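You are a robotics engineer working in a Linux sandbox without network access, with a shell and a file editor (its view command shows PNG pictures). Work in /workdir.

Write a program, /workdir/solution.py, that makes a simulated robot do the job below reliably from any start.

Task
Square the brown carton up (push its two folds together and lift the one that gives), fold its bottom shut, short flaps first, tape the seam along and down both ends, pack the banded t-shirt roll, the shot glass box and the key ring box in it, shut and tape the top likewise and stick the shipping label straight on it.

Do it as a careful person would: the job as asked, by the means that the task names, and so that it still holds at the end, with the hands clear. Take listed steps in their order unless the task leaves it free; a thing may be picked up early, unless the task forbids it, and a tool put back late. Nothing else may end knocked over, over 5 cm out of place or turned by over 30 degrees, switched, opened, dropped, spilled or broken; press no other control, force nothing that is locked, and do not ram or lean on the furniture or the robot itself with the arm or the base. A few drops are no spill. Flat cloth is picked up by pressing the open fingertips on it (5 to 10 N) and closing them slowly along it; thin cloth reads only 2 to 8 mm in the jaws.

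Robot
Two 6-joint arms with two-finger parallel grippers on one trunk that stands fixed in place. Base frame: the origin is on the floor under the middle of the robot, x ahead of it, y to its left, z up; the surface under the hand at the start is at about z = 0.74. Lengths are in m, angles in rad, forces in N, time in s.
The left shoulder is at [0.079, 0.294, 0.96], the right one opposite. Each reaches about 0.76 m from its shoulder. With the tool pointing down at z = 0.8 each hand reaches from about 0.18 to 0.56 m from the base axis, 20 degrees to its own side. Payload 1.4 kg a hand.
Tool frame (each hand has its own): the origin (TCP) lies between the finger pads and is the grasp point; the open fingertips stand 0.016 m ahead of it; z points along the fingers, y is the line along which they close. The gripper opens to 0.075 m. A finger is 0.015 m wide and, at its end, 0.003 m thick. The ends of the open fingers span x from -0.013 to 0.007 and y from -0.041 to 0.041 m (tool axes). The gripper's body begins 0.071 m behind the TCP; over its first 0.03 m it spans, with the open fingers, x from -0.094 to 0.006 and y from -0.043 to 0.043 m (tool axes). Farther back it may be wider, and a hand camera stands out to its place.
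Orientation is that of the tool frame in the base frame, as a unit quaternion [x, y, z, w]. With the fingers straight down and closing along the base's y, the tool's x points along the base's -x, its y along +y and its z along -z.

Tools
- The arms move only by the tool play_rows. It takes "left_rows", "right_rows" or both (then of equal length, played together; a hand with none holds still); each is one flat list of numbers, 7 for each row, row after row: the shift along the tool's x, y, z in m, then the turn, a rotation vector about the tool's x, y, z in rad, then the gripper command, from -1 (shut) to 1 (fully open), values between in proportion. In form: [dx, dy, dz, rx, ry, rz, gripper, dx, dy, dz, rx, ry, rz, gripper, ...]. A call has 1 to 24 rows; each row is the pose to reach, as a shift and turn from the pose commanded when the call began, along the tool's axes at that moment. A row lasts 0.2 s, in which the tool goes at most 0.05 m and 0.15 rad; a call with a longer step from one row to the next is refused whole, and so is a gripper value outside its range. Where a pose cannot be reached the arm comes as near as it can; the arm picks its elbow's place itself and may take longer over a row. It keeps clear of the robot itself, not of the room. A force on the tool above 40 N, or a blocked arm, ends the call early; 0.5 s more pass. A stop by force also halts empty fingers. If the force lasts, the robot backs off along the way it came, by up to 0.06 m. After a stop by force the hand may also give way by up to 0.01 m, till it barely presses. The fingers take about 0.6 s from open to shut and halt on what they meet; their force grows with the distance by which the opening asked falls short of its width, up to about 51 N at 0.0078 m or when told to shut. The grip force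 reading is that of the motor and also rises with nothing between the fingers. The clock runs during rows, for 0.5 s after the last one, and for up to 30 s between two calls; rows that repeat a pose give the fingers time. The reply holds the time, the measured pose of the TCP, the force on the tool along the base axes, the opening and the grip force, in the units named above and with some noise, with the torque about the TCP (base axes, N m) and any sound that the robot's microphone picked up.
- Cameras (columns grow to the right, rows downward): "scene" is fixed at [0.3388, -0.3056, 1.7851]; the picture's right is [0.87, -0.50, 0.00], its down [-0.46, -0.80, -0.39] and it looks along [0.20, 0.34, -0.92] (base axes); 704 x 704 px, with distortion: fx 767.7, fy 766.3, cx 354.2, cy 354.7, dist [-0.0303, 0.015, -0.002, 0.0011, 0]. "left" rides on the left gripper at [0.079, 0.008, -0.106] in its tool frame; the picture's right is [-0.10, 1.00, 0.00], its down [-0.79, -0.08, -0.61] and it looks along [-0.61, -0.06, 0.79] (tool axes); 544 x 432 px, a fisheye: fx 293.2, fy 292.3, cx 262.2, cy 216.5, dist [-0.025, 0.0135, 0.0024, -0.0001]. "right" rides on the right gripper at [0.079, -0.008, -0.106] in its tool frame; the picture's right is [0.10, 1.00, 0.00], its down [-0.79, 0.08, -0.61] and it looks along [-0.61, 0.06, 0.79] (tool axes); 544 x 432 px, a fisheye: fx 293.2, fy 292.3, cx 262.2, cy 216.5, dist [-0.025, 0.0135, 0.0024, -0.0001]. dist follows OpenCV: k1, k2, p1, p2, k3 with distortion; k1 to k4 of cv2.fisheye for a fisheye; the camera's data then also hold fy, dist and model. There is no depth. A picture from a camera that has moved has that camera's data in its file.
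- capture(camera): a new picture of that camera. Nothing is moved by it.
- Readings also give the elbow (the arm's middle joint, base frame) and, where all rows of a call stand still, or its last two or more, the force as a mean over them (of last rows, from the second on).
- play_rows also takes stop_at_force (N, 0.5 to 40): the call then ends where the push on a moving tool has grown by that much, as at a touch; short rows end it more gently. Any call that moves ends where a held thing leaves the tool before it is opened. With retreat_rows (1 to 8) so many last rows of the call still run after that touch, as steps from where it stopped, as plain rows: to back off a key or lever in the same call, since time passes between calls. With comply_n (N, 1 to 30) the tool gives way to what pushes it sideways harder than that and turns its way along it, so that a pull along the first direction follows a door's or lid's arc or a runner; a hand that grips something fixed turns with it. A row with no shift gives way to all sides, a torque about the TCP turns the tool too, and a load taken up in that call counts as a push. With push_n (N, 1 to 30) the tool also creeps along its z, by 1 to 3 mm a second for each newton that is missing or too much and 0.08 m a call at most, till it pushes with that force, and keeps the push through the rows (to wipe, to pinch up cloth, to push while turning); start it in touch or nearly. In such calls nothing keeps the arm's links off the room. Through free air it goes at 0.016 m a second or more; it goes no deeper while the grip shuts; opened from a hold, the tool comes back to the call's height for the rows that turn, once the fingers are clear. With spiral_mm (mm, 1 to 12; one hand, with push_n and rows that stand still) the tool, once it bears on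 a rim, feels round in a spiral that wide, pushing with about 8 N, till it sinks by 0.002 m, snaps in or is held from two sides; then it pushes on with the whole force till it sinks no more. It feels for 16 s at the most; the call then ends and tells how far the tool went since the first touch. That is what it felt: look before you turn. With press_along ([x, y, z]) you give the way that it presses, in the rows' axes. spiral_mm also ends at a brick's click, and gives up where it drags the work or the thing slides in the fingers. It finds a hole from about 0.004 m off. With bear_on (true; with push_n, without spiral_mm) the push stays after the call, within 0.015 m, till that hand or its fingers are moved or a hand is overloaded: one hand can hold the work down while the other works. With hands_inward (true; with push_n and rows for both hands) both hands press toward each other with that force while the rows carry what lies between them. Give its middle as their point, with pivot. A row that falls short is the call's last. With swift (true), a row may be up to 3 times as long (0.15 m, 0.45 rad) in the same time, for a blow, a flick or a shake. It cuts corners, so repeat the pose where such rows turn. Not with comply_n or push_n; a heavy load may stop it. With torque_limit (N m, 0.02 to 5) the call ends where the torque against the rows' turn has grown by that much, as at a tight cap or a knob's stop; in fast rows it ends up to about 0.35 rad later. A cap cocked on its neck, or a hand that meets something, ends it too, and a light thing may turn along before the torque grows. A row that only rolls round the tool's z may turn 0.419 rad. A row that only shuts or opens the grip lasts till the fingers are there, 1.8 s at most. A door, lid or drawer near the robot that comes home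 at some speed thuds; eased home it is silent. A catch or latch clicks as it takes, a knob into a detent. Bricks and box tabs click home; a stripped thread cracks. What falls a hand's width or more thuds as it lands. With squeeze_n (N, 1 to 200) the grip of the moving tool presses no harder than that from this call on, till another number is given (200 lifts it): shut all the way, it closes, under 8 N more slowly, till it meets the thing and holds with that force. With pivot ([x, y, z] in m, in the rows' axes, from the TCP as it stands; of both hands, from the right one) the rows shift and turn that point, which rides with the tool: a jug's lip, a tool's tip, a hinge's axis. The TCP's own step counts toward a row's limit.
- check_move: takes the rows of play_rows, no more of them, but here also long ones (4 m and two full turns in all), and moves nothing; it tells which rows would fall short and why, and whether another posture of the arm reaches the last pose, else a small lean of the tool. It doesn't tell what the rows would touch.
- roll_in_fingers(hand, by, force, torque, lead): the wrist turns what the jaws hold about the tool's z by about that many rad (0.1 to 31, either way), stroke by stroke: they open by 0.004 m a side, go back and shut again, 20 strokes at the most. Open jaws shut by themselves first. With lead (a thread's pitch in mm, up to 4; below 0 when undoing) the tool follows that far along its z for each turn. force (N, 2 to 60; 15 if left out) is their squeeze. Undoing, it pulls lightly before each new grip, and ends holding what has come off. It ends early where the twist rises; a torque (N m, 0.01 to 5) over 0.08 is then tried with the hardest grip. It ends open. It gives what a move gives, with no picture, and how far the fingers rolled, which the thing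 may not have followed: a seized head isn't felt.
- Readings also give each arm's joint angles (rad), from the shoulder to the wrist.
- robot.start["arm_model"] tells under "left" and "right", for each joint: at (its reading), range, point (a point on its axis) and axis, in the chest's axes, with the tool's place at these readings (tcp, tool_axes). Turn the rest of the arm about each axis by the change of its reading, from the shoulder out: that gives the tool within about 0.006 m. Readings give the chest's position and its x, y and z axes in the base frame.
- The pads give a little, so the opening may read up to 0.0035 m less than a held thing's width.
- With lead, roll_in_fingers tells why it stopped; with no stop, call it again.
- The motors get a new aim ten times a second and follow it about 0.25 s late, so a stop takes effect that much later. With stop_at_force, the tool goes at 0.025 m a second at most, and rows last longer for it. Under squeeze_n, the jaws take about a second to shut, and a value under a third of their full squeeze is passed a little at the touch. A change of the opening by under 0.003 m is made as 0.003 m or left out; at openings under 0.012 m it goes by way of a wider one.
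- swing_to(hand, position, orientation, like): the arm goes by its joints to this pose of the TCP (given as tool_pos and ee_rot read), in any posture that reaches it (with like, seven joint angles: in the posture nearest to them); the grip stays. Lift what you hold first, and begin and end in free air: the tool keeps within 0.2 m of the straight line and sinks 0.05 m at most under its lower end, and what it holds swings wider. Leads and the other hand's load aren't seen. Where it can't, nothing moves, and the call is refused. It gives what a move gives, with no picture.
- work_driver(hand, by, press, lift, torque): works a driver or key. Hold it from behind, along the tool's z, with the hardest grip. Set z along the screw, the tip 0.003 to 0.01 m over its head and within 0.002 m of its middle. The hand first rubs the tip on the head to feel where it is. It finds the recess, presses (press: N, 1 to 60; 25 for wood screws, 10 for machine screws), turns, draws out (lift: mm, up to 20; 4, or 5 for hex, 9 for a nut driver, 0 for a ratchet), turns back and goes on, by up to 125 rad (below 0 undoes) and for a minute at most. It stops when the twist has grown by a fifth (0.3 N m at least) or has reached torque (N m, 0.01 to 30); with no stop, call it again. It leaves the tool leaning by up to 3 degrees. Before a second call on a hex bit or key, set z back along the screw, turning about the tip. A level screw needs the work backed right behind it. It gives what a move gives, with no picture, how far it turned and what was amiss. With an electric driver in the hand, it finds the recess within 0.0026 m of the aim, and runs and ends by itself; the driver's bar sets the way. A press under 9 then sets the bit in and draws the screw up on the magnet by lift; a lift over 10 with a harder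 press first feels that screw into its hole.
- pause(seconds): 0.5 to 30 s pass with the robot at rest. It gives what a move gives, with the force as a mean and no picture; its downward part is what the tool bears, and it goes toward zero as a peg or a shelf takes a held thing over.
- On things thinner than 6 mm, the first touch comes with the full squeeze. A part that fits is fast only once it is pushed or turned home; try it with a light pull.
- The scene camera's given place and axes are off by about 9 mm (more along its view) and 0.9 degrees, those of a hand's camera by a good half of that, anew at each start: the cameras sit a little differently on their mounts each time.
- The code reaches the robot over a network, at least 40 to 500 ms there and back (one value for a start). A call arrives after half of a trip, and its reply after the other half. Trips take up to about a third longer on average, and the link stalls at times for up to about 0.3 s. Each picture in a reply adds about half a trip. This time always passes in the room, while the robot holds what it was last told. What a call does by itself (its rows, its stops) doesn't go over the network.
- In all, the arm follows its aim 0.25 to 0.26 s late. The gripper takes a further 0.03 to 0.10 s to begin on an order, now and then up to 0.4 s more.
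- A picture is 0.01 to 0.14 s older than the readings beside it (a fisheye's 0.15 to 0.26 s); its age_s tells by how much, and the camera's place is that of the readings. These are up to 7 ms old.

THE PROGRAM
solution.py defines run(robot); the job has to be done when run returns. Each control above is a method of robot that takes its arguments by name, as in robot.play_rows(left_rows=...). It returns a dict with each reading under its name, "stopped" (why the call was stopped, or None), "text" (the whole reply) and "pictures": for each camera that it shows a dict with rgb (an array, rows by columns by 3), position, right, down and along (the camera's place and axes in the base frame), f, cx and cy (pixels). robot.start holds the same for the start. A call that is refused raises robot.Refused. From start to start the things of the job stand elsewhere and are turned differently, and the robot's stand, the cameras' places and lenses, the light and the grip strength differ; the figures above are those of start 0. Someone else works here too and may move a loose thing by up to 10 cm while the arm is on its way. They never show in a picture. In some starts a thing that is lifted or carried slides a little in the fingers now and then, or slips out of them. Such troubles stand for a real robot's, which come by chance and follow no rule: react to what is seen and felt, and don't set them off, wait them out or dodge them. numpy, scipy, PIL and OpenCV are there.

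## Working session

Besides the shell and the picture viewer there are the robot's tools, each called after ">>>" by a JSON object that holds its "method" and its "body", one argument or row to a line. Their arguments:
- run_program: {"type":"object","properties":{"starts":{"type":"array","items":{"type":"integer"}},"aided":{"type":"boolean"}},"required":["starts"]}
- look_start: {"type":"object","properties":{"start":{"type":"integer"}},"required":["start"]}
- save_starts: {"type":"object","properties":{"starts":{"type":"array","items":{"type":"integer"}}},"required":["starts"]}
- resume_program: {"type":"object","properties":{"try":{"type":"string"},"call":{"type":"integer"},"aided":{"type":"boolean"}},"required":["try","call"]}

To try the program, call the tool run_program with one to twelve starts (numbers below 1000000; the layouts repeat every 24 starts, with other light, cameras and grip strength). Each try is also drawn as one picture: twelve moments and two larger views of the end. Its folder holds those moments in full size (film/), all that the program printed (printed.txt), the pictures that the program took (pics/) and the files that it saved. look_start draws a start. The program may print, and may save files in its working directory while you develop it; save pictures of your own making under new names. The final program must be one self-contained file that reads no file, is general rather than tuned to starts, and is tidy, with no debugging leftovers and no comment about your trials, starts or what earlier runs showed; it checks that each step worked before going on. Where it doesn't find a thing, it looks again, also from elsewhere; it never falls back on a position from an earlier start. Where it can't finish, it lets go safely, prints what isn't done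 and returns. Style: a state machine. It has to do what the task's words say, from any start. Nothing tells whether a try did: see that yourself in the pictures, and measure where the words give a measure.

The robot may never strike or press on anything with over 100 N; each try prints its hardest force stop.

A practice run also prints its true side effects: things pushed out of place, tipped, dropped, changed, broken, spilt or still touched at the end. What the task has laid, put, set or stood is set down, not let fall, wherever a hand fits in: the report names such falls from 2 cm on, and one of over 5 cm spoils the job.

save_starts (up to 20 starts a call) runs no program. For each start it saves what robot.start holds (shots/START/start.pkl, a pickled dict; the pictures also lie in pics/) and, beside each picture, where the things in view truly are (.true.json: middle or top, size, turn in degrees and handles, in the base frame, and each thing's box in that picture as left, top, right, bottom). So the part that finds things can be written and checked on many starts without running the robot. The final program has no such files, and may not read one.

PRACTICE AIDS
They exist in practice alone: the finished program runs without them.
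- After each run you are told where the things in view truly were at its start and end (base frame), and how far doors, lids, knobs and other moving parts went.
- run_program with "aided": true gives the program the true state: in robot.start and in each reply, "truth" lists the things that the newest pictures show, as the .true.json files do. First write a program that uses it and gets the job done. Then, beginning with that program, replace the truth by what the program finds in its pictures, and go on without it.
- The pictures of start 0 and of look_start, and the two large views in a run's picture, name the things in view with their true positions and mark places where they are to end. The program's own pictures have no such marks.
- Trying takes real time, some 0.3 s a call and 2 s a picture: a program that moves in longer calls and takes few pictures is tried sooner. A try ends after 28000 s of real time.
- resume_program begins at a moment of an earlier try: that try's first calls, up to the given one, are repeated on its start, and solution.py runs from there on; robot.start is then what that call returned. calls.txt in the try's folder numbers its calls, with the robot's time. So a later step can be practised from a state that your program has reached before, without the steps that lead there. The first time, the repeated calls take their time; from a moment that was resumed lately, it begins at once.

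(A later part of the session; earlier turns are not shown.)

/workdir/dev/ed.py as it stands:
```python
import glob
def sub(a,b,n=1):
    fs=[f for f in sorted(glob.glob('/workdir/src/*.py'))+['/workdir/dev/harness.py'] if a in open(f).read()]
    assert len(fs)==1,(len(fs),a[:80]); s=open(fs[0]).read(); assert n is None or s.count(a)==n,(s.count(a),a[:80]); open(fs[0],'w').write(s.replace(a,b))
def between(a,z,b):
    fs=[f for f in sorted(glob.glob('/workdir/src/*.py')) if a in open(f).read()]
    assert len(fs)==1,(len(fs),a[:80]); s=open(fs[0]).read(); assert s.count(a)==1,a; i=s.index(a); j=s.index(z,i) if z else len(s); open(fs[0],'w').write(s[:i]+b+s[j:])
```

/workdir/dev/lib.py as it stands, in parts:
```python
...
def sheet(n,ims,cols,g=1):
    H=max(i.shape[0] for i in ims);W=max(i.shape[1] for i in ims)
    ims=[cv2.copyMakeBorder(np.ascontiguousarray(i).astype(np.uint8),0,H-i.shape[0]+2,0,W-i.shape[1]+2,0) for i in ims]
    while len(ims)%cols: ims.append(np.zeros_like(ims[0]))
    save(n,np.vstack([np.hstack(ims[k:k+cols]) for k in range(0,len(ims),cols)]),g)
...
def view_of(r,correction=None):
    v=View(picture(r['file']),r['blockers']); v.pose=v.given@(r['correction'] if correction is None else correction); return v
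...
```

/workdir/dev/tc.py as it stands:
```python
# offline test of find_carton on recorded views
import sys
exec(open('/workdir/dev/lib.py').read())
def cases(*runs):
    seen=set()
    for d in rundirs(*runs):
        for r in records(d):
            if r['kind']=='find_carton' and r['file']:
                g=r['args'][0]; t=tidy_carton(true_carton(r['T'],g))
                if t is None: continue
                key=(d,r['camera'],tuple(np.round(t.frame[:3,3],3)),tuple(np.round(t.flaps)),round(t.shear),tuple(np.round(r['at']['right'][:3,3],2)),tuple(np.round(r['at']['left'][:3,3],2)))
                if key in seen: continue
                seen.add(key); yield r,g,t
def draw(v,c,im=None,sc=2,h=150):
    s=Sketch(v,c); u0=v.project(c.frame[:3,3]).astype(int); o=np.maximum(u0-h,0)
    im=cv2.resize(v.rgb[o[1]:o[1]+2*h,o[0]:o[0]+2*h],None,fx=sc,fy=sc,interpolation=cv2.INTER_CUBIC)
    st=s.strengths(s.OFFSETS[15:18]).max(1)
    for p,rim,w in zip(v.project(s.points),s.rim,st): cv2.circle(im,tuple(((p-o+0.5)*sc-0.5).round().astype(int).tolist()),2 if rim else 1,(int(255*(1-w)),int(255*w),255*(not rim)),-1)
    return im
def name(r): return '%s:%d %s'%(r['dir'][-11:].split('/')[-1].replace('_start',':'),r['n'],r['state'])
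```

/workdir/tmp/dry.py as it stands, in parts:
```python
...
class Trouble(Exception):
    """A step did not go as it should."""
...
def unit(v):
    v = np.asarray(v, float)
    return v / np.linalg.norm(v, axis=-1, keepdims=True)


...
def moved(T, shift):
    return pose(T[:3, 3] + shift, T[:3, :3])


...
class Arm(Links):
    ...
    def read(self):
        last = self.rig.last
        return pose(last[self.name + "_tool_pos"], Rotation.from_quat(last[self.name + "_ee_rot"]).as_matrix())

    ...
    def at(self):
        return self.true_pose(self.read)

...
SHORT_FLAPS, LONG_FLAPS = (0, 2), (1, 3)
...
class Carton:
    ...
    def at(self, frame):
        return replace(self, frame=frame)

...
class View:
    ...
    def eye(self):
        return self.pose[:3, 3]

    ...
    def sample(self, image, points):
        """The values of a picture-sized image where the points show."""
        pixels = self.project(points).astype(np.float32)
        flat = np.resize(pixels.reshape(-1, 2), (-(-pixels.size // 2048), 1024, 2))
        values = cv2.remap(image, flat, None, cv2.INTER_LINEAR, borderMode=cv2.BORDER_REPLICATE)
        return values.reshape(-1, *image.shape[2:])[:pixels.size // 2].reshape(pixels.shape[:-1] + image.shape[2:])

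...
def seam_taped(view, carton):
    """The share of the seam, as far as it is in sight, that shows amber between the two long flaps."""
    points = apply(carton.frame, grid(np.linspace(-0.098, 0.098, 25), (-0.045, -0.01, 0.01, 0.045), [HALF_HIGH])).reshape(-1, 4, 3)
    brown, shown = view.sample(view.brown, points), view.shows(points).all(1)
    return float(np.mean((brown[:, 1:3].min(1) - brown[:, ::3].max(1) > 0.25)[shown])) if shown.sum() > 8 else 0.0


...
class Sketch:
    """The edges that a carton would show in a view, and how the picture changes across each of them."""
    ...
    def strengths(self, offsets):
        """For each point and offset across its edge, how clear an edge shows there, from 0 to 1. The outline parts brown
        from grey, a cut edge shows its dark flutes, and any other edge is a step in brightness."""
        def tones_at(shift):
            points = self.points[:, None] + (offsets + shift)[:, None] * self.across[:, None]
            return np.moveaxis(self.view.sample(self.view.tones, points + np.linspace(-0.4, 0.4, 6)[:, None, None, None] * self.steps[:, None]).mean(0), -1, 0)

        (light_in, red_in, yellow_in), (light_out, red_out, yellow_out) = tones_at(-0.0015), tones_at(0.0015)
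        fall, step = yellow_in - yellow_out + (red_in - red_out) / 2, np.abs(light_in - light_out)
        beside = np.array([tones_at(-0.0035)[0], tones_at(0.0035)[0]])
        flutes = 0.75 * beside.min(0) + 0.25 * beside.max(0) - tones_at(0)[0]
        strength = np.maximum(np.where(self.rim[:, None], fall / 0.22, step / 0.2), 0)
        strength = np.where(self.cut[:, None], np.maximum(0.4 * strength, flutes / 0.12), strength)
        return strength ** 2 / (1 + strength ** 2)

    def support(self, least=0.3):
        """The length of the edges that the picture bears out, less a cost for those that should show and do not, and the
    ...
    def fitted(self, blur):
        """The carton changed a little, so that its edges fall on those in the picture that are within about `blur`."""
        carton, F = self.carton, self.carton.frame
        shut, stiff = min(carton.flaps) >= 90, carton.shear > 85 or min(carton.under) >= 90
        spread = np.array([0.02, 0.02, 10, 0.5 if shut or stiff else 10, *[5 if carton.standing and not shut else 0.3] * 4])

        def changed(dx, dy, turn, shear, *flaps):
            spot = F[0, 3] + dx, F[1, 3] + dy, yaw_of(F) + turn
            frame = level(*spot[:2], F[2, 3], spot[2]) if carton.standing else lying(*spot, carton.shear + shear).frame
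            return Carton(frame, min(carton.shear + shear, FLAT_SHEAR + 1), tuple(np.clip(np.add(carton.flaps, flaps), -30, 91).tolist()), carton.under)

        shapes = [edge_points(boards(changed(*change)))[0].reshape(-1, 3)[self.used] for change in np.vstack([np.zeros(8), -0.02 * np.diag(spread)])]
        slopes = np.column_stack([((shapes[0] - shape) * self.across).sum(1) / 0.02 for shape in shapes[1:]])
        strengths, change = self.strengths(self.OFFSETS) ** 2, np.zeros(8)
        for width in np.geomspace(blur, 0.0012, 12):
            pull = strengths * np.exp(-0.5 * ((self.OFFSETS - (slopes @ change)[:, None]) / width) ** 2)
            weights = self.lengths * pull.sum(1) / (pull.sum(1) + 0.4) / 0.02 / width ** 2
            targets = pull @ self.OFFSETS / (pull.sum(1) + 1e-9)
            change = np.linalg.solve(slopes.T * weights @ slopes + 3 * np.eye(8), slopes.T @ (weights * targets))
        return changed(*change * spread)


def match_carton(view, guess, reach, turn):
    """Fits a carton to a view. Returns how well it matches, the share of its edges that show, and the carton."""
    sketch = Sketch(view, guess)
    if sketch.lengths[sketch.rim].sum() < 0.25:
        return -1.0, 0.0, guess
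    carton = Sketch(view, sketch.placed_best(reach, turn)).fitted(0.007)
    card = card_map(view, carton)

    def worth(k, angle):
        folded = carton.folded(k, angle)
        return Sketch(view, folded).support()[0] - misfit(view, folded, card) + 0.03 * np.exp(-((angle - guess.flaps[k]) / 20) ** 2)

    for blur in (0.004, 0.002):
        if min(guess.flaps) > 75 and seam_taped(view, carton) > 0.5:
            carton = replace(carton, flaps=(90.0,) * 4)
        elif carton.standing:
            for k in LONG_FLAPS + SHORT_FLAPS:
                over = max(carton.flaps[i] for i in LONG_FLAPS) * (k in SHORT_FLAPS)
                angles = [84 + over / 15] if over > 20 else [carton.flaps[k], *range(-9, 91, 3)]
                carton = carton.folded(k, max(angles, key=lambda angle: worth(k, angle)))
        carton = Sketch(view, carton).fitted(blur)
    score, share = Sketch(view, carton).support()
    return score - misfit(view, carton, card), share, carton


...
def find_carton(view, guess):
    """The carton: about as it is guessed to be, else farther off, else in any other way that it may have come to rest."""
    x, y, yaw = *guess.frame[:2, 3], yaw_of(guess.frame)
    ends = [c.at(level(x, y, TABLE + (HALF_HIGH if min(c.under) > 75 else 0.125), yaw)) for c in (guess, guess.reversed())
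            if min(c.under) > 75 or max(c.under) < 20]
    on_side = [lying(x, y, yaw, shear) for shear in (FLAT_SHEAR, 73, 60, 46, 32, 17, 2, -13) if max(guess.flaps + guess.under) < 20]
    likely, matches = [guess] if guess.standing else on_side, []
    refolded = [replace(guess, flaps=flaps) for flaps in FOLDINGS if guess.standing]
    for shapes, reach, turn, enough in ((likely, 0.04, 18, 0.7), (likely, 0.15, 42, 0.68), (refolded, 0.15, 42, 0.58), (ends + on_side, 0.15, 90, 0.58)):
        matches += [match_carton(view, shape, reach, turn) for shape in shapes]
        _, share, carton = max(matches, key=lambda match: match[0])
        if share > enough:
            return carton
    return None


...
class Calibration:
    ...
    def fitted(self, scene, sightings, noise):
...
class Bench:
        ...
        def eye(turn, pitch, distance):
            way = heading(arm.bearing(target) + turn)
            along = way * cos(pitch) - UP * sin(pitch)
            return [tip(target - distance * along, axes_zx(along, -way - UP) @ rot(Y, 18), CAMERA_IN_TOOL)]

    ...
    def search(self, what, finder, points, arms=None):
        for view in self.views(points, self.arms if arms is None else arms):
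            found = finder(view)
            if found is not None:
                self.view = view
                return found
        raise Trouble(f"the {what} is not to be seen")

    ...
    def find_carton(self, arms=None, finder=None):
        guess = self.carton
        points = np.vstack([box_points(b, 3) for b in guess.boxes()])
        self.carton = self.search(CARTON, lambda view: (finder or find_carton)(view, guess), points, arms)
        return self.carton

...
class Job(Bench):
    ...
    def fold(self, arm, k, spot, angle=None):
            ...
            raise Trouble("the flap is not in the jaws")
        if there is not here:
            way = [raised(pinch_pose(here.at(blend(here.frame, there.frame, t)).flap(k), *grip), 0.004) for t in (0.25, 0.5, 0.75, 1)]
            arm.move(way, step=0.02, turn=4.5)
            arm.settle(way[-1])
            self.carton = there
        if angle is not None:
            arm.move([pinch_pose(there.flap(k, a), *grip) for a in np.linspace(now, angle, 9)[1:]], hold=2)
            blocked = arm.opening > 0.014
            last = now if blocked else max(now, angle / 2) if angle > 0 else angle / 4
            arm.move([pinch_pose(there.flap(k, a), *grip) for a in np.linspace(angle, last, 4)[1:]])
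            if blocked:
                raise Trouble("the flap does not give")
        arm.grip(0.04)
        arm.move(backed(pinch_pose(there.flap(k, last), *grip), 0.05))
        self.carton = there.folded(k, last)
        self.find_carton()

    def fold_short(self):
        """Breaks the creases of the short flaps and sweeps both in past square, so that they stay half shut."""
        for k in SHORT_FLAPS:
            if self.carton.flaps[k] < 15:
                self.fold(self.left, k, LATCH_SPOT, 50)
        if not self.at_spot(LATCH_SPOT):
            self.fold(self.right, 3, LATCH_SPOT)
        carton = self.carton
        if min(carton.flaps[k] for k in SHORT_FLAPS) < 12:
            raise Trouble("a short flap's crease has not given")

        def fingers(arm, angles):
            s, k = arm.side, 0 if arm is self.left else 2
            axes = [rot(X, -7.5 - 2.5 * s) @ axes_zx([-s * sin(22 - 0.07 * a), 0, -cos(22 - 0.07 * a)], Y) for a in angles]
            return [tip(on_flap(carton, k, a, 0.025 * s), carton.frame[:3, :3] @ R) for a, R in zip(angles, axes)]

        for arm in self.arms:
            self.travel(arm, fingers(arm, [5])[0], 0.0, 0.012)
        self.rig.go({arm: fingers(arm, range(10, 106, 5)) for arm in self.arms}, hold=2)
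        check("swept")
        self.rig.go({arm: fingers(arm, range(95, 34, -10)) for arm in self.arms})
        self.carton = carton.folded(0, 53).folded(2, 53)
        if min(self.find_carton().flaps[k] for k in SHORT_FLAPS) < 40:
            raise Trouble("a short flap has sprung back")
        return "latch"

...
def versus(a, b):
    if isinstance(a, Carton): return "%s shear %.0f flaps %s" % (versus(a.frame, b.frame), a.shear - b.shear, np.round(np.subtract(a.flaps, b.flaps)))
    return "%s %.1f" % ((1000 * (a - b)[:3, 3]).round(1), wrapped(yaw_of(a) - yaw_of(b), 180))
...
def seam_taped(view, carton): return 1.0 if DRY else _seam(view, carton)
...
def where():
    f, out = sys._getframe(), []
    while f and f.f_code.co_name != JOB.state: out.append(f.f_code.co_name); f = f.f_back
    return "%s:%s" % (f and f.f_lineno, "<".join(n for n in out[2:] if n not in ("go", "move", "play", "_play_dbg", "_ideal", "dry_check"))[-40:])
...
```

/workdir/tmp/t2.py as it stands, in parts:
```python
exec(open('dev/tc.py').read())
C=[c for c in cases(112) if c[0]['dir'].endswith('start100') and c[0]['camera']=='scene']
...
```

View /workdir/tmp/a.png

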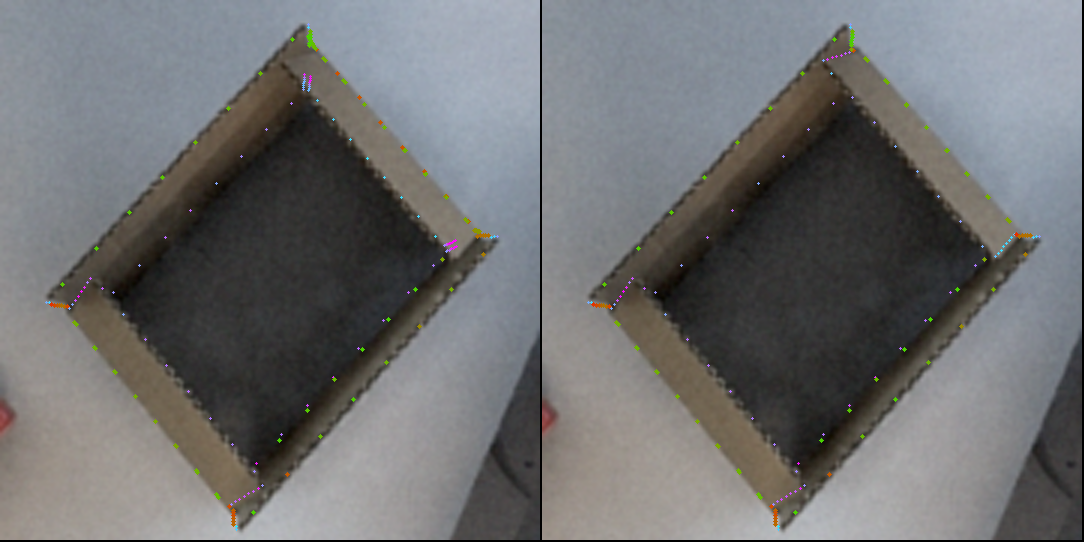

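```bash
cd /workdir; for d in runs/112_start* runs/107_start*; do grep -h "fold_short\|shut_long\|open_long" $d/moves.txt | awk '{print $2,$3,$4,$5,$(NF)}' | grep -v "\]" > /dev/null; done; python3 - <<'E'
import glob,re,collections
G=collections.defaultdict(list)
for d in glob.glob('/workdir/runs/112_start*')+glob.glob('/workdir/runs/107_start*'):
    for l in open(d+'/moves.txt'):
        p=l.split()
        if p[1] in('fold_short','shut_long'):
            G[(d[14:17],p[1],p[2],p[3],)].append((int(p[4]),float(re.search(r'gap (\S+)',l).group(1))))
import numpy as np
for k,v in sorted(G.items()):
    if k[0]=='112':
        v=np.array(v); s=v[v[:,1]<0.02]
        print(k,len(v),np.percentile(s[:,1],[0,5,50,95,100]) if len(s) else '')
E
grep "fold_short" runs/112_start100/moves.txt | head -24 | cut -c1-150
```

```text
('112', 'fold_short', '1953', 'l') 392 [0.0023  0.00233 0.0026  0.0027  0.0027 ]
('112', 'fold_short', '1953', 'r') 24 
('112', 'fold_short', '1955', 'r') 16 [0.0026  0.0026  0.00265 0.0027  0.0027 ]
('112', 'fold_short', '1966', 'l') 21 [0. 0. 0. 0. 0.]
('112', 'fold_short', '1966', 'r') 21 [0. 0. 0. 0. 0.]
('112', 'fold_short', '1967', 'l') 21 [0. 0. 0. 0. 0.]
('112', 'fold_short', '1967', 'r') 21 [0. 0. 0. 0. 0.]
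('112', 'fold_short', '1969', 'l') 21 [0. 0. 0. 0. 0.]
('112', 'fold_short', '1969', 'r') 21 [0. 0. 0. 0. 0.]
('112', 'fold_short', '1971', 'l') 15 [0. 0. 0. 0. 0.]
('112', 'fold_short', '1971', 'r') 13 [0. 0. 0. 0. 0.]
('112', 'fold_short', 'None', 'l') 6 
('112', 'fold_short', 'None', 'r') 6 
('112', 'shut_long', '2023', 'l') 2 [0. 0. 0. 0. 0.]
('112', 'shut_long', '2026', 'l') 18 [0. 0. 0. 0. 0.]
('112', 'shut_long', '2026', 'r') 160 [0.0025 0.0025 0.0026 0.0027 0.0027]
('112', 'shut_long', '2028', 'l') 16 [0. 0. 0. 0. 0.]
('112', 'shut_long', '2028', 'r') 155 [0.0023 0.0025 0.0026 0.0027 0.0027]
('112', 'shut_long', '2037', 'r') 15 
('112', 'shut_long', '2038', 'l') 29 [0. 0. 0. 0. 0.]
('112', 'shut_long', '2039', 'r') 23 
('112', 'shut_long', '2040', 'r') 23 
('112', 'shut_long', '2043', 'l') 33 [0. 0. 0. 0. 0.]
('112', 'shut_long', '2043', 'r') 33 
('112', 'shut_long', '2046', 'l') 23 [0. 0. 0. 0. 0.]
('112', 'shut_long', '2046', 'r') 23 
('112', 'shut_long', '2047', 'l') 23 [0. 0. 0. 0. 0.]
('112', 'shut_long', '2049', 'l') 27 [0. 0. 0. 0. 0.]
#173 fold_short 1953 l 6 at [ 400  187 1019] F [2 0 0] q [ 0.32  0.35  0.    1.24  1.38  1.52 -0.14] gap 0.0499
#174 fold_short 1953 l 3 at [407 182 977] F [1 1 1] q [ 0.32  0.36  0.    1.4   1.21  1.52 -0.14] gap 0.0499
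#175 fold_short 1953 l 5 at [406 182 976] F [1 0 0] q [ 0.32  0.37  0.    1.39  1.22  1.52 -0.14] gap 0.0025
#176 fold_short 1953 l 4 at [403 165 978] F [-1  2  1] q [ 0.37  0.38  0.    1.37  1.23  1.52 -0.11] gap 0.0025
#177 fold_short 1953 l 1 at [402 163 978] F [-2  2 -1] q [ 0.37  0.38  0.    1.37  1.23  1.52 -0.1 ] gap 0.0025
#178 fold_short 1953 l 10 at [381 122 958] F [0 2 2] q [0.83 0.54 0.   1.45 1.24 2.45 0.32] gap 0.0025
#179 fold_short 1953 l 6 at [390 139 970] F [-2  0  0] q [0.65 0.39 0.   1.45 1.17 2.03 0.09] gap 0.0025
#180 fold_short 1953 l 5 at [389 139 970] F [ 1 -3  0] q [0.65 0.38 0.   1.46 1.16 2.03 0.09] gap 0.0396
#181 fold_short 1953 l 2 at [ 372  127 1009] F [ 1  1 -2] q [0.7  0.38 0.   1.31 1.35 2.03 0.15] gap 0.0396
#182 fold_short 1953 l 9 at [ 299  299 1003] F [ 1 -1  2] q [ 0.   -0.22  0.    1.93  1.15  1.57  0.05] gap 0.0396
#184 fold_short 1953 l 9 at [ 197  494 1003] F [-1 -1 -2] q [-0.95 -0.23  0.    1.93  1.15  1.57  0.05] gap 0.0396
#185 fold_short 1953 r 9 at [ 200 -499 1000] F [1 1 0] q [-0.96 -0.23  0.    1.94  1.13  1.59  0.04] gap 0.0396
#187 fold_short 1953 l 15 at [ 315  100 1038] F [-5  3 -5] q [ 0.66 -0.14  0.    1.78  0.95  1.57  0.04] gap 0.0745
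#189 fold_short 1953 r 9 at [ 302 -303 1000] F [ 1 -1  0] q [-0.01 -0.24  0.    1.94  1.13  1.58  0.04] gap 0.0396
#190 fold_short 1953 l 5 at [ 277  -22 1017] F [ 0  3 -2] q [1.03 0.35 0.   1.25 1.26 1.81 0.49] gap 0.0497
#191 fold_short 1953 l 3 at [292 -26 977] F [-1 -1  1] q [1.   0.38 0.   1.38 1.11 1.81 0.47] gap 0.0497
#192 fold_short 1953 l 5 at [291 -27 976] F [ 0 -1  1] q [1.   0.38 0.   1.38 1.1  1.81 0.47] gap 0.0025
#193 fold_short 1953 l 4 at [306 -37 977] F [-3  4 -2] q [0.98 0.47 0.   1.24 1.18 1.82 0.55] gap 0.0025
#194 fold_short 1953 l 1 at [310 -35 978] F [ 1 -4  2] q [0.97 0.48 0.   1.24 1.18 1.82 0.55] gap 0.0025
#195 fold_short 1953 l 10 at [330  12 957] F [ 3 -2  2] q [0.48 0.2  0.   1.97 0.4  0.8  0.5 ] gap 0.0025
#196 fold_short 1953 l 6 at [322  -7 970] F [ 2 -2  0] q [0.69 0.22 0.   1.71 0.74 1.26 0.46] gap 0.0025
#197 fold_short 1953 l 5 at [322  -6 970] F [0 0 0] q [0.69 0.22 0.   1.71 0.74 1.26 0.46] gap 0.0396
#198 fold_short 1953 l 2 at [ 315   18 1008] F [-3  2 -4] q [0.65 0.14 0.   1.64 0.91 1.25 0.42] gap 0.0396
#199 fold_short 1953 l 10 at [ 299  297 1003] F [ 0 -1  0] q [ 0.   -0.23  0.    1.93  1.15  1.56  0.04] gap 0.0396
```

```bash
cd /workdir; time timeout 570 python3 dev/tcar.py 3 0 112 2>&1 | cut -c1-170 | tail -60
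```

```text
  NONE 12:100:183 fold_short scene [22. -2.  0. -1.] 8 18s
  BAD 12:100:200 fold_short scene 0.59 [ 4.4 -1.4] 0.1 shear 6/7 [23. -3.  6. -0.] [22. -1. 22. -2.]
  BAD 12:100:222 fold_short scene 0.58 [-3.5  3.3] 0.6 shear 6/6 [24.  4.  6. -7.] [22. -1. 25. -1.]
  NONE 12:100:359 turn_over scene [0. 1. 0. 1.] -1 18s
  NONE 12:100:422 close scene [-0.  0.  0.  1.] -1 18s
  BAD 12:100:433 close left 0.77 [-6.4 -1.6] 1.2 shear 0/-1 [-9.  1. 12. -1.] [-0.  0.  0.  1.]
  NONE 12:100:458 fold_short scene [23.  0. 22.  1.] -1 20s
  NONE 12:100:629 inspect left [90. 90. 90. 90.] -1 10s
  BAD 12:101:525 inspect left 0.62 [0.  0.8] -0.4 shear -3/-0 [89. -9. 89. 75.] [90. 90. 90. 90.]
  BAD 12:210:191 fold_short scene 0.82 [ 0.3 -5.8] 0.7 shear 2/3 [46. -0. 48. -3.] [48. -2. 48. -2.]
  BAD 12:218:252 shut_long scene 0.69 [0.6 1.6] 0.2 shear 1/0 [86. 38. 83. 27.] [86. 38. 85. 38.]
('place_flat', True) 10 med [-1.5  0.3 -0.1 -0.5] p90 [1.9 1.4 0.5 3.7 0.1] share [0.66 0.8 ] 0.6s
('fold_short', True) 24 med [ 0.  -0.6  0.3  0.6] p90 [2.9 3.3 0.7 1.  6.8] share [0.58 0.76] 4.9s
('latch', True) 9 med [ 0.4  0.   0.2 -0.4] p90 [1.4 1.3 1.  0.7 5.9] share [0.63 0.81] 2.0s
('tape', True) 8 med [0.2 0.6 0.1 0.3] p90 [1.2 1.6 0.3 0.6 0.3] share [0.66 0.75] 2.2s
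('pack', True) 11 med [-0.3  0.1 -0.1  0.1] p90 [1.1 1.2 0.5 0.9 4.8] share [0.75 0.79] 2.2s
('shut_long', True) 14 med [ 0.7 -0.7  0.2  0. ] p90 [1.7 2.8 0.6 1.6 7.2] share [0.69 0.78] 1.4s
('label', True) 3 med [-0.6 -0.5 -0.1  0.1] p90 [1.7 0.6 0.2 0.2 0.3] share [0.71 0.76] 0.1s
('square_up', True) 2 med [ 0.6  0.6  0.1 -0.5] p90 [1.5 1.1 0.3 0.6 0.1] share [0.65 0.69] 1.3s
('close', True) 10 med [-0.2 -0.   0.2  0.5] p90 [1.5 1.8 0.6 1.1 5.5] share [0.71 0.8 ] 2.2s
('pack', False) 1 med [-0.7 -0.8  0.5  0.2] p90 [0.7 0.8 0.5 0.2 2.4] share [0.74 0.74] 1.9s
('close', False) 1 med [-6.4 -1.6  1.2  0.6] p90 [ 6.4  1.6  1.2  0.6 12.1] share [0.77 0.77] 2.2s
('inspect', False) 1 med [ 0.   0.8 -0.4 -2.1] p90 [ 0.   0.8  0.4  2.1 99.7] share [0.62 0.62] 7.8s
('stand_up', True) 2 med [ 0.5 -0.4 -0.1 -0. ] p90 [0.5 0.6 0.1 0.1 4.3] share [0.68 0.72] 4.5s
('turn_over', True) 1 med [-1.   0.3  0.5  0.7] p90 [1.  0.3 0.5 0.7 2.8] share [0.76 0.76] 1.6s
6 bad of 102
real	2m50.192s
user	5m29.416s
sys	0m3.588s
```

```bash
cd /workdir; for d in runs/112_start*; do echo $d; sed -n '/== inspect/,$p' $d/log.txt | cut -c1-170; done
```

```text
runs/112_start100
== inspect #623 t=1801
  #624 scene find_carton None (11.2s)
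  #627 scene find_carton None (10.3s)
  #629 left find_carton None (8.8s)
  #631 left find_carton c [0.418 0.011 0.793] yaw 25.2 up 1.00 shear -5 flaps [90. 58. 90. 91.] | off [-6.2 -1.5  0.9] 0.2 shear -4 flaps [  0. -32.   0.   1.] (0.8s)
label print 2.8125 -2.125 0.625 0.0 0.7993
== END None #635 t=1848
runs/112_start101
== inspect #519 t=1047
  #520 scene find_carton None (10.8s)
  #523 scene find_carton None (12.3s)
  #525 left find_carton c [0.42  0.011 0.793] yaw 24.9 up 1.00 shear -3 flaps [89. -9. 89. 75.] | off [-1.5  2.   0.9] -0.4 shear -2 flaps [  -1. -100.   -1.  -16.] (8.5s
label print 6.5625 -1.5 0.4375 0.0 0.7984
== END None #529 t=1093
runs/112_start102
runs/112_start103
== inspect #509 t=1190
  #510 scene find_carton c [0.423 0.015 0.793] yaw 24.5 up 1.00 shear 1 flaps [89.  6. 88. 61.] | off [-2.7 -0.6  1. ] -0.1 shear 1 flaps [ -1. -84.  -2. -29.] (9.7s)
label print 2.1875 5.875 0.4375 0.0 0.7329
== END None #511 t=1190
runs/112_start21
== inspect #558 t=1292
  #559 scene find_carton None (12.1s)
  #562 scene find_carton None (11.9s)
  #564 left find_carton c [0.425 0.015 0.793] yaw 24.2 up 1.00 shear -1 flaps [ 89. -10.  89.  75.] | off [-1.6 -0.7  0.9] 0.2 shear -0 flaps [  -1. -100.   -1.  -15.] (7
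label print -3.5 1.875 0.3125 0.0 0.7634
== END None #568 t=1342
runs/112_start210
== inspect #542 t=1139
  #544 scene find_carton c [0.427 0.011 0.793] yaw 25.0 up 1.00 shear 0 flaps [90. 76. 90. 89.] | off [-1.6 -0.2  1. ] 0.2 shear 0 flaps [  0. -14.   0.  -1.] (1.1s)
label print -3.375 -3.0 -0.5625 0.0 0.7413
== END None #546 t=1147
runs/112_start218
== inspect #537 t=1438
  #539 scene find_carton c [0.424 0.017 0.793] yaw 24.8 up 1.00 shear -1 flaps [90. 90. 90. 90.] | off [-0.  -0.6  1. ] -0.0 shear 0 flaps [ 0. -0.  0. -0.] (1.0s)
label print -0.125 -11.375 0.6875 0.0 0.8012
== END None #541 t=1444
runs/112_start220
== inspect #640 t=1572
  #642 scene find_carton c [0.423 0.013 0.793] yaw 24.5 up 1.00 shear -0 flaps [90. 79. 90. 86.] | off [-2.6 -0.6  1. ] 0.2 shear 0 flaps [ -0. -11.  -0.  -4.] (1.0s)
label print 3.25 6.125 -0.3125 0.0 0.7407
== END None #644 t=1581
runs/112_start23
== inspect #540 t=1132
  #541 scene find_carton c [0.421 0.005 0.793] yaw 25.1 up 1.00 shear 1 flaps [90. 16. 90. 89.] | off [-2.5 -1.2  1. ] -0.2 shear 1 flaps [ -0. -74.   0.  -1.] (1.2s)
label print -1.25 -1.25 0.75 0.0 0.812
== END None #542 t=1132
runs/112_start247
runs/112_start251
== inspect #538 t=1233
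  #540 scene find_carton c [0.421 0.016 0.793] yaw 24.7 up 1.00 shear -0 flaps [89. 77. 89. 79.] | off [-1.5  1.1  1. ] 0.3 shear 0 flaps [ -1. -13.  -1. -11.] (8.3s)
label print 1.625 2.625 -0.3125 0.0 0.7604
== END None #542 t=1249
runs/112_start256
== inspect #531 t=1062
  #533 scene find_carton c [0.418 0.012 0.793] yaw 25.3 up 1.00 shear 0 flaps [90. 73. 90. 88.] | off [-3.2  1.3  1. ] 0.3 shear 1 flaps [ -0. -17.  -0.  -2.] (1.0s)
label print 0.875 -0.25 -0.25 0.0 0.7641
== END None #535 t=1066
```

```bash
cd /workdir; cat > tmp/t3.py <<'E'
# share at truth-fitted pose, per start, by edge kind
exec(open('dev/tc.py').read())
from multiprocessing import Pool
C=[c for c in cases(112,107) if c[0]['camera']=='scene' and c[2].standing and c[0]['state'] in('close','fold_short','pack','turn_over','stand_up')][::3]
def one(i):
    r,g,t=C[i]; v=view_of(r)
    c=replace(Sketch(v,t).fitted(0.004),flaps=t.flaps); c=Sketch(v,c).fitted(0.002); s=Sketch(v,c)
    off=np.array([-0.0015,0,0.0015])
    def tones_at(shift):
        points = s.points[:, None] + (off + shift)[:, None] * s.across[:, None]
        return np.moveaxis(v.sample(v.tones, points + np.linspace(-0.4, 0.4, 6)[:, None, None, None] * s.steps[:, None]).mean(0), -1, 0)
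    (li,ri,yi),(lo,ro,yo)=tones_at(-0.0015),tones_at(0.0015)
    fall=(yi-yo+(ri-ro)/2).max(1); dark=(lo-li).max(1); ab=np.abs(lo-li).max(1)
    b=np.array([tones_at(-0.0035)[0],tones_at(0.0035)[0]]); fl=(0.75*b.min(0)+0.25*b.max(0)-tones_at(0)[0]).max(1)
    m=lambda x,k: np.median(x[k]) if k.any() else np.nan
    rc,rn,cn=s.rim&s.cut,s.rim&~s.cut,~s.rim&s.cut
    return r['dir'][-11:],[s.support()[1],m(fall,rn),m(dark,rn),m(fall,rc),m(dark,rc),m(fl,rc),m(ab,cn),m(fl,cn),np.degrees(np.arccos(unit(v.eye-t.frame[:3,3])[2]))]
with Pool(2) as p: R=p.map(one,range(len(C)))
D={}
for k,x in R: D.setdefault(k,[]).append(x)
print('share | rim: fall dark | rim&cut: fall dark flutes | inner cut: step flutes | zenith')
import warnings; warnings.simplefilter('ignore')
for k,x in D.items(): print(k,len(x),np.nanmedian(x,0).round(2))
E
python3 tmp/t3.py
```

```text
share | rim: fall dark | rim&cut: fall dark flutes | inner cut: step flutes | zenith
112_start21 4 [ 0.77  0.3   0.27  0.37  0.62  0.45  0.74  0.14 10.92]
112_start23 5 [ 0.78  0.47  0.33  0.54  0.54  0.4   0.62  0.01 33.3 ]
12_start100 6 [ 0.5   0.28  0.2   0.3   0.38  0.09  0.52 -0.    1.5 ]
12_start101 5 [0.76 0.3  0.36 0.27 0.63 0.41 0.6  0.18 9.76]
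12_start102 4 [ 0.79  0.38  0.23  0.44  0.67  0.48  0.74  0.12 16.15]
12_start103 4 [ 0.78  0.4   0.21  0.41  0.75  0.5   0.67  0.04 16.66]
12_start210 4 [ 0.81  0.62  0.4   0.65  0.49  0.04  0.48 -0.08 54.87]
12_start218 5 [ 0.71  0.27  0.31  0.31  0.43  0.36  0.59  0.15 40.81]
12_start220 6 [ 0.8   0.63  0.46  0.75  0.78  0.33  0.44  0.12 47.2 ]
12_start251 4 [ 0.76  0.58  0.34  0.57  0.28  0.23  0.56  0.13 46.26]
12_start256 4 [ 0.83  0.59  0.45  0.61  0.75  0.45  0.5   0.15 45.88]
/107_start2 4 [0.71 0.34 0.18 0.4  0.55 0.32 0.65 0.05 8.79]
/107_start5 5 [ 0.77  0.4   0.63  0.51  0.99  0.27  0.41  0.13 15.13]
107_start18 4 [ 0.78  0.39  0.29  0.52  0.77  0.45  0.72  0.02 20.  ]
107_start21 2 [ 0.74  0.29  0.23  0.37  0.72  0.57  0.7   0.09 11.21]
107_start23 4 [ 0.79  0.47  0.28  0.51  0.52  0.38  0.68  0.04 32.34]
07_start205 4 [ 0.84  0.51  0.3   0.68  0.67  0.48  0.68  0.13 33.94]
07_start218 5 [ 0.66  0.25  0.41  0.28  0.79  0.43  0.61  0.2  43.62]
07_start220 5 [ 0.82  0.71  0.45  0.72  0.78  0.3   0.54  0.25 48.84]
07_start256 9 [ 0.82  0.59  0.43  0.59  0.72  0.37  0.54  0.15 45.95]
```

```bash
cd /workdir; cat > tmp/e.py <<'E'
exec(open('dev/ed.py').read())
sub("""        strength = np.where(self.cut[:, None], np.maximum(0.4 * strength, flutes / 0.12), strength)
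""","""        flutes = np.maximum(flutes, 0.35 * self.rim[:, None] * (light_out - light_in))
        strength = np.where(self.cut[:, None], np.maximum(0.4 * strength, flutes / 0.12), strength)
""")
sub("seam_taped(view, carton) > 0.5","seam_taped(view, carton) > 0.25")
E
cp -r src tmp/src_before; python3 tmp/e.py; time timeout 570 python3 dev/tcar.py 3 0 112 2>&1 | cut -c1-170 | grep -v "^('"
```

```text
  BAD 12:100:183 fold_short scene 0.61 [  0.  -11.8] 0.1 shear 8/8 [-3. -5.  6. -0.] [22. -2.  0. -1.]
  BAD 12:100:200 fold_short scene 0.61 [ 3.5 -1.3] 0.0 shear 6/7 [23. -5.  6. -1.] [22. -1. 22. -2.]
  BAD 12:100:222 fold_short scene 0.60 [-4.4  3.4] 0.7 shear 6/6 [24.  2.  5. -8.] [22. -1. 25. -1.]
  NONE 12:100:359 turn_over scene [0. 1. 0. 1.] -1 17s
  BAD 12:100:422 close scene 0.59 [6.9 0.5] 0.3 shear -0/-1 [ 4. -2. -6. -1.] [-0.  0.  0.  1.]
  BAD 12:100:433 close left 0.79 [-7.1 -1.8] 1.4 shear 0/-1 [-9.  0. 12. -1.] [-0.  0.  0.  1.]
  BAD 12:210:191 fold_short scene 0.82 [ 0.3 -5.9] 0.7 shear 2/3 [46. -0. 48. -3.] [48. -2. 48. -2.]
  BAD 12:218:252 shut_long scene 0.69 [0.5 1.6] 0.1 shear 1/0 [86. 38. 83. 27.] [86. 38. 85. 38.]
7 bad of 102
real	2m43.483s
user	5m12.941s
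sys	0m2.944s
```

```bash
cd /workdir; cat > tmp/t2.py <<'E'
exec(open('dev/tc.py').read())
C=[c for c in cases(112) if c[0]['dir'].endswith('start100') and c[0]['camera']=='scene']
ims=[]
for r,g,t in C:
    if r['n'] in (183,359):
        v=view_of(r); c=t.at(moved(t.frame,[-0.002,0,0])); c=replace(Sketch(v,c).fitted(0.002),flaps=t.flaps); s=Sketch(v,c)
        cl=s.strengths(np.array([-0.0015,0,0.0015])).max(1); print(r['n'],s.support(), np.round(t.flaps),np.round(t.under), 1000*(c.frame-t.frame)[:3,3])
        for b in range(12):
            for e in range(4):
                k=(s.used//8==b*4+e)
                if k.any() and s.lengths[k].sum()>0.02: print('  board',b,'edge',e,'n',k.sum(),'len %.3f'%s.lengths[k].sum(),'rim',s.rim[k].sum(),'cut',s.cut[k].sum(),'needed',s.needed[k].sum(),'clear %.2f'%cl[k].mean())
        ims+= [draw(v,c,sc=3,h=90)]
sheet('a',ims,2,0.8)
E
python3 tmp/t2.py
```

```text
183 (np.float64(0.22258003472496424), np.float64(0.5898286671681972)) [22. -2.  0. -1.] [0. 1. 0. 0.] [ 1.086 -2.872  0.   ]
  board 0 edge 0 n 8 len 0.073 rim 8 cut 0 needed 8 clear 0.63
  board 0 edge 1 n 8 len 0.145 rim 0 cut 8 needed 8 clear 0.38
  board 0 edge 2 n 8 len 0.022 rim 0 cut 0 needed 0 clear 0.40
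  board 0 edge 3 n 8 len 0.022 rim 1 cut 0 needed 1 clear 0.12
  board 1 edge 1 n 8 len 0.199 rim 8 cut 8 needed 8 clear 0.55
  board 2 edge 1 n 8 len 0.143 rim 8 cut 8 needed 8 clear 0.71
  board 3 edge 1 n 8 len 0.204 rim 8 cut 8 needed 8 clear 0.72
  board 5 edge 1 n 8 len 0.209 rim 0 cut 0 needed 0 clear 0.48
  board 6 edge 1 n 8 len 0.146 rim 0 cut 0 needed 0 clear 0.50
  board 7 edge 1 n 8 len 0.210 rim 0 cut 0 needed 0 clear 0.14
  board 8 edge 0 n 8 len 0.076 rim 8 cut 0 needed 8 clear 0.64
359 (np.float64(0.1628323462958676), np.float64(0.4508768600977541)) [0. 1. 0. 1.] [90. 90. 90. 90.] [-3.443 -0.465  0.   ]
  board 0 edge 1 n 8 len 0.142 rim 8 cut 8 needed 8 clear 0.48
  board 1 edge 0 n 8 len 0.070 rim 8 cut 0 needed 8 clear 0.21
  board 1 edge 1 n 8 len 0.066 rim 8 cut 8 needed 8 clear 0.45
  board 2 edge 1 n 8 len 0.142 rim 8 cut 8 needed 8 clear 0.57
  board 3 edge 1 n 8 len 0.203 rim 8 cut 8 needed 8 clear 0.54
  board 4 edge 1 n 8 len 0.146 rim 0 cut 0 needed 0 clear 0.36
  board 4 edge 2 n 8 len 0.074 rim 0 cut 0 needed 0 clear 0.88
  board 4 edge 3 n 8 len 0.074 rim 0 cut 0 needed 0 clear 0.76
  board 5 edge 1 n 2 len 0.044 rim 0 cut 0 needed 0 clear 0.27
  board 6 edge 1 n 8 len 0.146 rim 0 cut 0 needed 0 clear 0.32
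  board 6 edge 2 n 8 len 0.074 rim 0 cut 0 needed 0 clear 0.58
  board 6 edge 3 n 8 len 0.074 rim 0 cut 0 needed 0 clear 0.91
  board 7 edge 1 n 2 len 0.044 rim 0 cut 0 needed 0 clear 0.41
  board 9 edge 0 n 8 len 0.070 rim 8 cut 0 needed 8 clear 0.21
```

View /workdir/tmp/a.png

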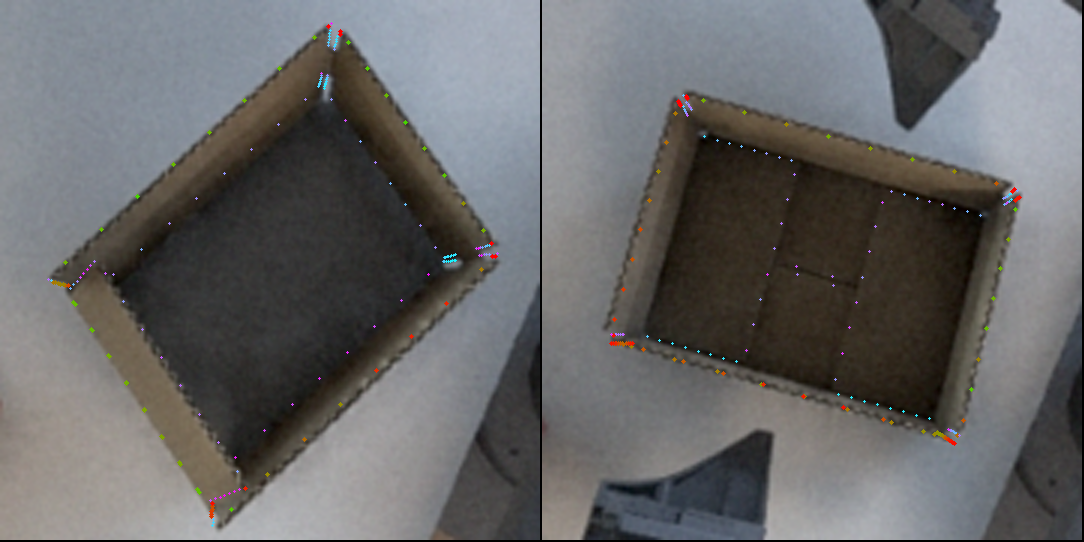

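```bash
cd /workdir; cat > tmp/e.py <<'E'
exec(open('dev/ed.py').read())
sub("""        flutes = np.maximum(flutes, 0.35 * self.rim[:, None] * (light_out - light_in))
""","")
sub("""        strengths, change = self.strengths(self.OFFSETS) ** 2, np.zeros(8)
""","""        strengths, change = self.strengths(self.OFFSETS) ** 2, np.zeros(8)
        unbent = np.array([0, 0, 0, 0, *(-angle * (abs(angle) < 14) for angle in carton.flaps)]) / spread
""")
sub("3 * np.eye(8), slopes.T @ (weights * targets))","3 * np.eye(8), slopes.T @ (weights * targets) + 3 * unbent)")
sub("+ 0.03 * np.exp(-((angle","+ 0.05 * np.exp(-((angle")
E
python3 tmp/e.py; time timeout 570 python3 dev/tcar.py 3 0 112 2>&1 | cut -c1-170
```

```text
  BAD 12:100:183 fold_short scene 0.58 [ -0.2 -11. ] 0.1 shear 7/8 [-2. -4.  6.  0.] [22. -2.  0. -1.]
  NONE 12:100:359 turn_over scene [0. 1. 0. 1.] -1 18s
  NONE 12:100:422 close scene [-0.  0.  0.  1.] -1 19s
  NONE 12:100:458 fold_short scene [23.  0. 22.  1.] -1 19s
  BAD 12:101:166 close scene 0.69 [ 4.2 -2.8] 0.6 shear 13/13 [-2.  1.  0. -1.] [ 0.  0.  1. -5.]
  BAD 12:210:191 fold_short scene 0.82 [ 0.4 -5.7] 0.7 shear 2/3 [46. -0. 48. -3.] [48. -2. 48. -2.]
  BAD 12:218:252 shut_long scene 0.69 [0.4 1.3] 0.2 shear 1/0 [86. 38. 83. 27.] [86. 38. 85. 38.]
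('place_flat', True) 10 med [-1.6  0.3 -0.1 -0.5] p90 [2.  1.5 0.5 3.7 0. ] share [0.66 0.8 ] 0.7s
('fold_short', True) 25 med [ 0.  -1.1  0.2  0.5] p90 [2.1 3.2 0.7 1.  5.3] share [0.58 0.75] 6.3s
('latch', True) 9 med [ 0.2  0.   0.2 -0.5] p90 [1.6 1.1 1.  0.7 5.8] share [0.63 0.81] 2.0s
('tape', True) 8 med [0.2 0.7 0.1 0.3] p90 [1.  1.7 0.3 0.6 0.3] share [0.66 0.75] 2.3s
('pack', True) 11 med [-0.4  0.1 -0.1  0.1] p90 [1.  0.9 0.5 0.9 5.7] share [0.76 0.78] 2.4s
('shut_long', True) 14 med [ 0.4 -0.7  0.1  0. ] p90 [1.6 2.7 0.6 1.6 7.2] share [0.69 0.78] 1.4s
('label', True) 3 med [-0.7 -0.5 -0.1  0.1] p90 [1.7 0.7 0.2 0.2 0.3] share [0.71 0.76] 0.1s
('square_up', True) 2 med [ 0.5  0.5  0.1 -0.5] p90 [1.3 0.9 0.3 0.6 0. ] share [0.65 0.69] 1.3s
('close', True) 10 med [ 0.2 -0.7  0.2  0.1] p90 [3.1 2.4 0.6 1.1 4.3] share [0.69 0.79] 2.6s
('pack', False) 1 med [-1.3 -0.8  0.5  0.3] p90 [1.3 0.8 0.5 0.3 2.1] share [0.74 0.74] 2.2s
('close', False) 1 med [ 1.5  0.3 -0.2 -0.5] p90 [1.5 0.3 0.2 0.5 2.4] share [0.75 0.75] 2.1s
('inspect', False) 2 med [-2.   0.   0.   0.2] p90 [2.2 0.  0.5 0.4 0.2] share [0.83 0.83] 0.1s
('stand_up', True) 2 med [ 0.5 -0.3 -0.  -0. ] p90 [0.6 0.6 0.1 0.2 4. ] share [0.67 0.72] 11.7s
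('turn_over', True) 1 med [-0.9  0.1  0.4  0.6] p90 [0.9 0.1 0.4 0.6 1.8] share [0.76 0.76] 1.7s
4 bad of 102
real	3m2.930s
user	5m53.481s
sys	0m4.275s
```

```bash
cd /workdir; cat > tmp/e.py <<'E'
exec(open('dev/ed.py').read())
sub("""        _, share, carton = max(matches, key=lambda match: match[0])
""","""        _, share, carton = max(matches, key=lambda match: match[0] + 0.04 * (np.abs(np.subtract(match[2].flaps, guess.flaps)).max() < 15))
""")
sub("""            blocked = arm.opening > 0.014
""","""            blocked = not 0.0012 < arm.opening < 0.014
""")
sub("""        carton = self.carton
        if min(carton.flaps[k] for k in SHORT_FLAPS) < 12:
            raise Trouble("a short flap's crease has not given")
""","""        carton = self.carton
""")
E
python3 tmp/e.py; cat > tmp/t2.py <<'E'
exec(open('dev/tc.py').read())
C=[c for c in cases(112) if c[0]['dir'].endswith('start100') and c[0]['n'] in (183,200,219,222,445,448)]
for r,g,t in C:
    c=find_carton(view_of(r),g); print(r['n'],c and versus(c,t))
E
timeout 500 python3 tmp/t2.py; grep -n "" runs/112_start103/log.txt | grep -i -B4 -A6 "stopped" | cut -c1-200
```

```text
183 None
200 [ 1.  -2.  -1.2] -0.0 shear -0 flaps [ 0. -1.  0.  1.]
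219 [ 1.4 -1.3 -1.2] 0.2 shear -0 flaps [ 1. -1. -0.  1.]
222 [ 1.8 -1.8 -1. ] 0.2 shear -0 flaps [ 1. -2. -1.  0.]
445 None
448 None
203:  #477 scene find_carton c [0.427 0.017 0.793] yaw 23.7 up 1.00 shear -1 flaps [90. 90. 90. 90.] | off [-2.3 -0.3  1. ] -0.2 shear 0 flaps [ 0. -0.  0. -0.] (0.1s)
204:label print 10.5 -27.5 -9.375 0.0 0.0323
205:  #479 scene find_thing label [ 0.49  -0.28   0.815] yaw -13.6 | off [-2.4 -0.2  0. ] -0.6 (0.4s)
206:label 35 [0, -1]
207:   >> #484 stopped in row 1 (right hand): the force on the tool passed its limit at 40 N (the readings are from after the stop); the commande
208:label print 0.875 -5.75 0.3125 35.25 0.7927
209:== wipe #498 t=1166
210:== inspect #509 t=1190
211:  #510 scene find_carton c [0.423 0.015 0.793] yaw 24.5 up 1.00 shear 1 flaps [89.  6. 88. 61.] | off [-2.7 -0.6  1. ] -0.1 shear 1 flaps [ -1. -84.  -2. -29.] (9.7s)
212:label print 2.1875 5.875 0.4375 0.0 0.7329
213:== END None #511 t=1190
```

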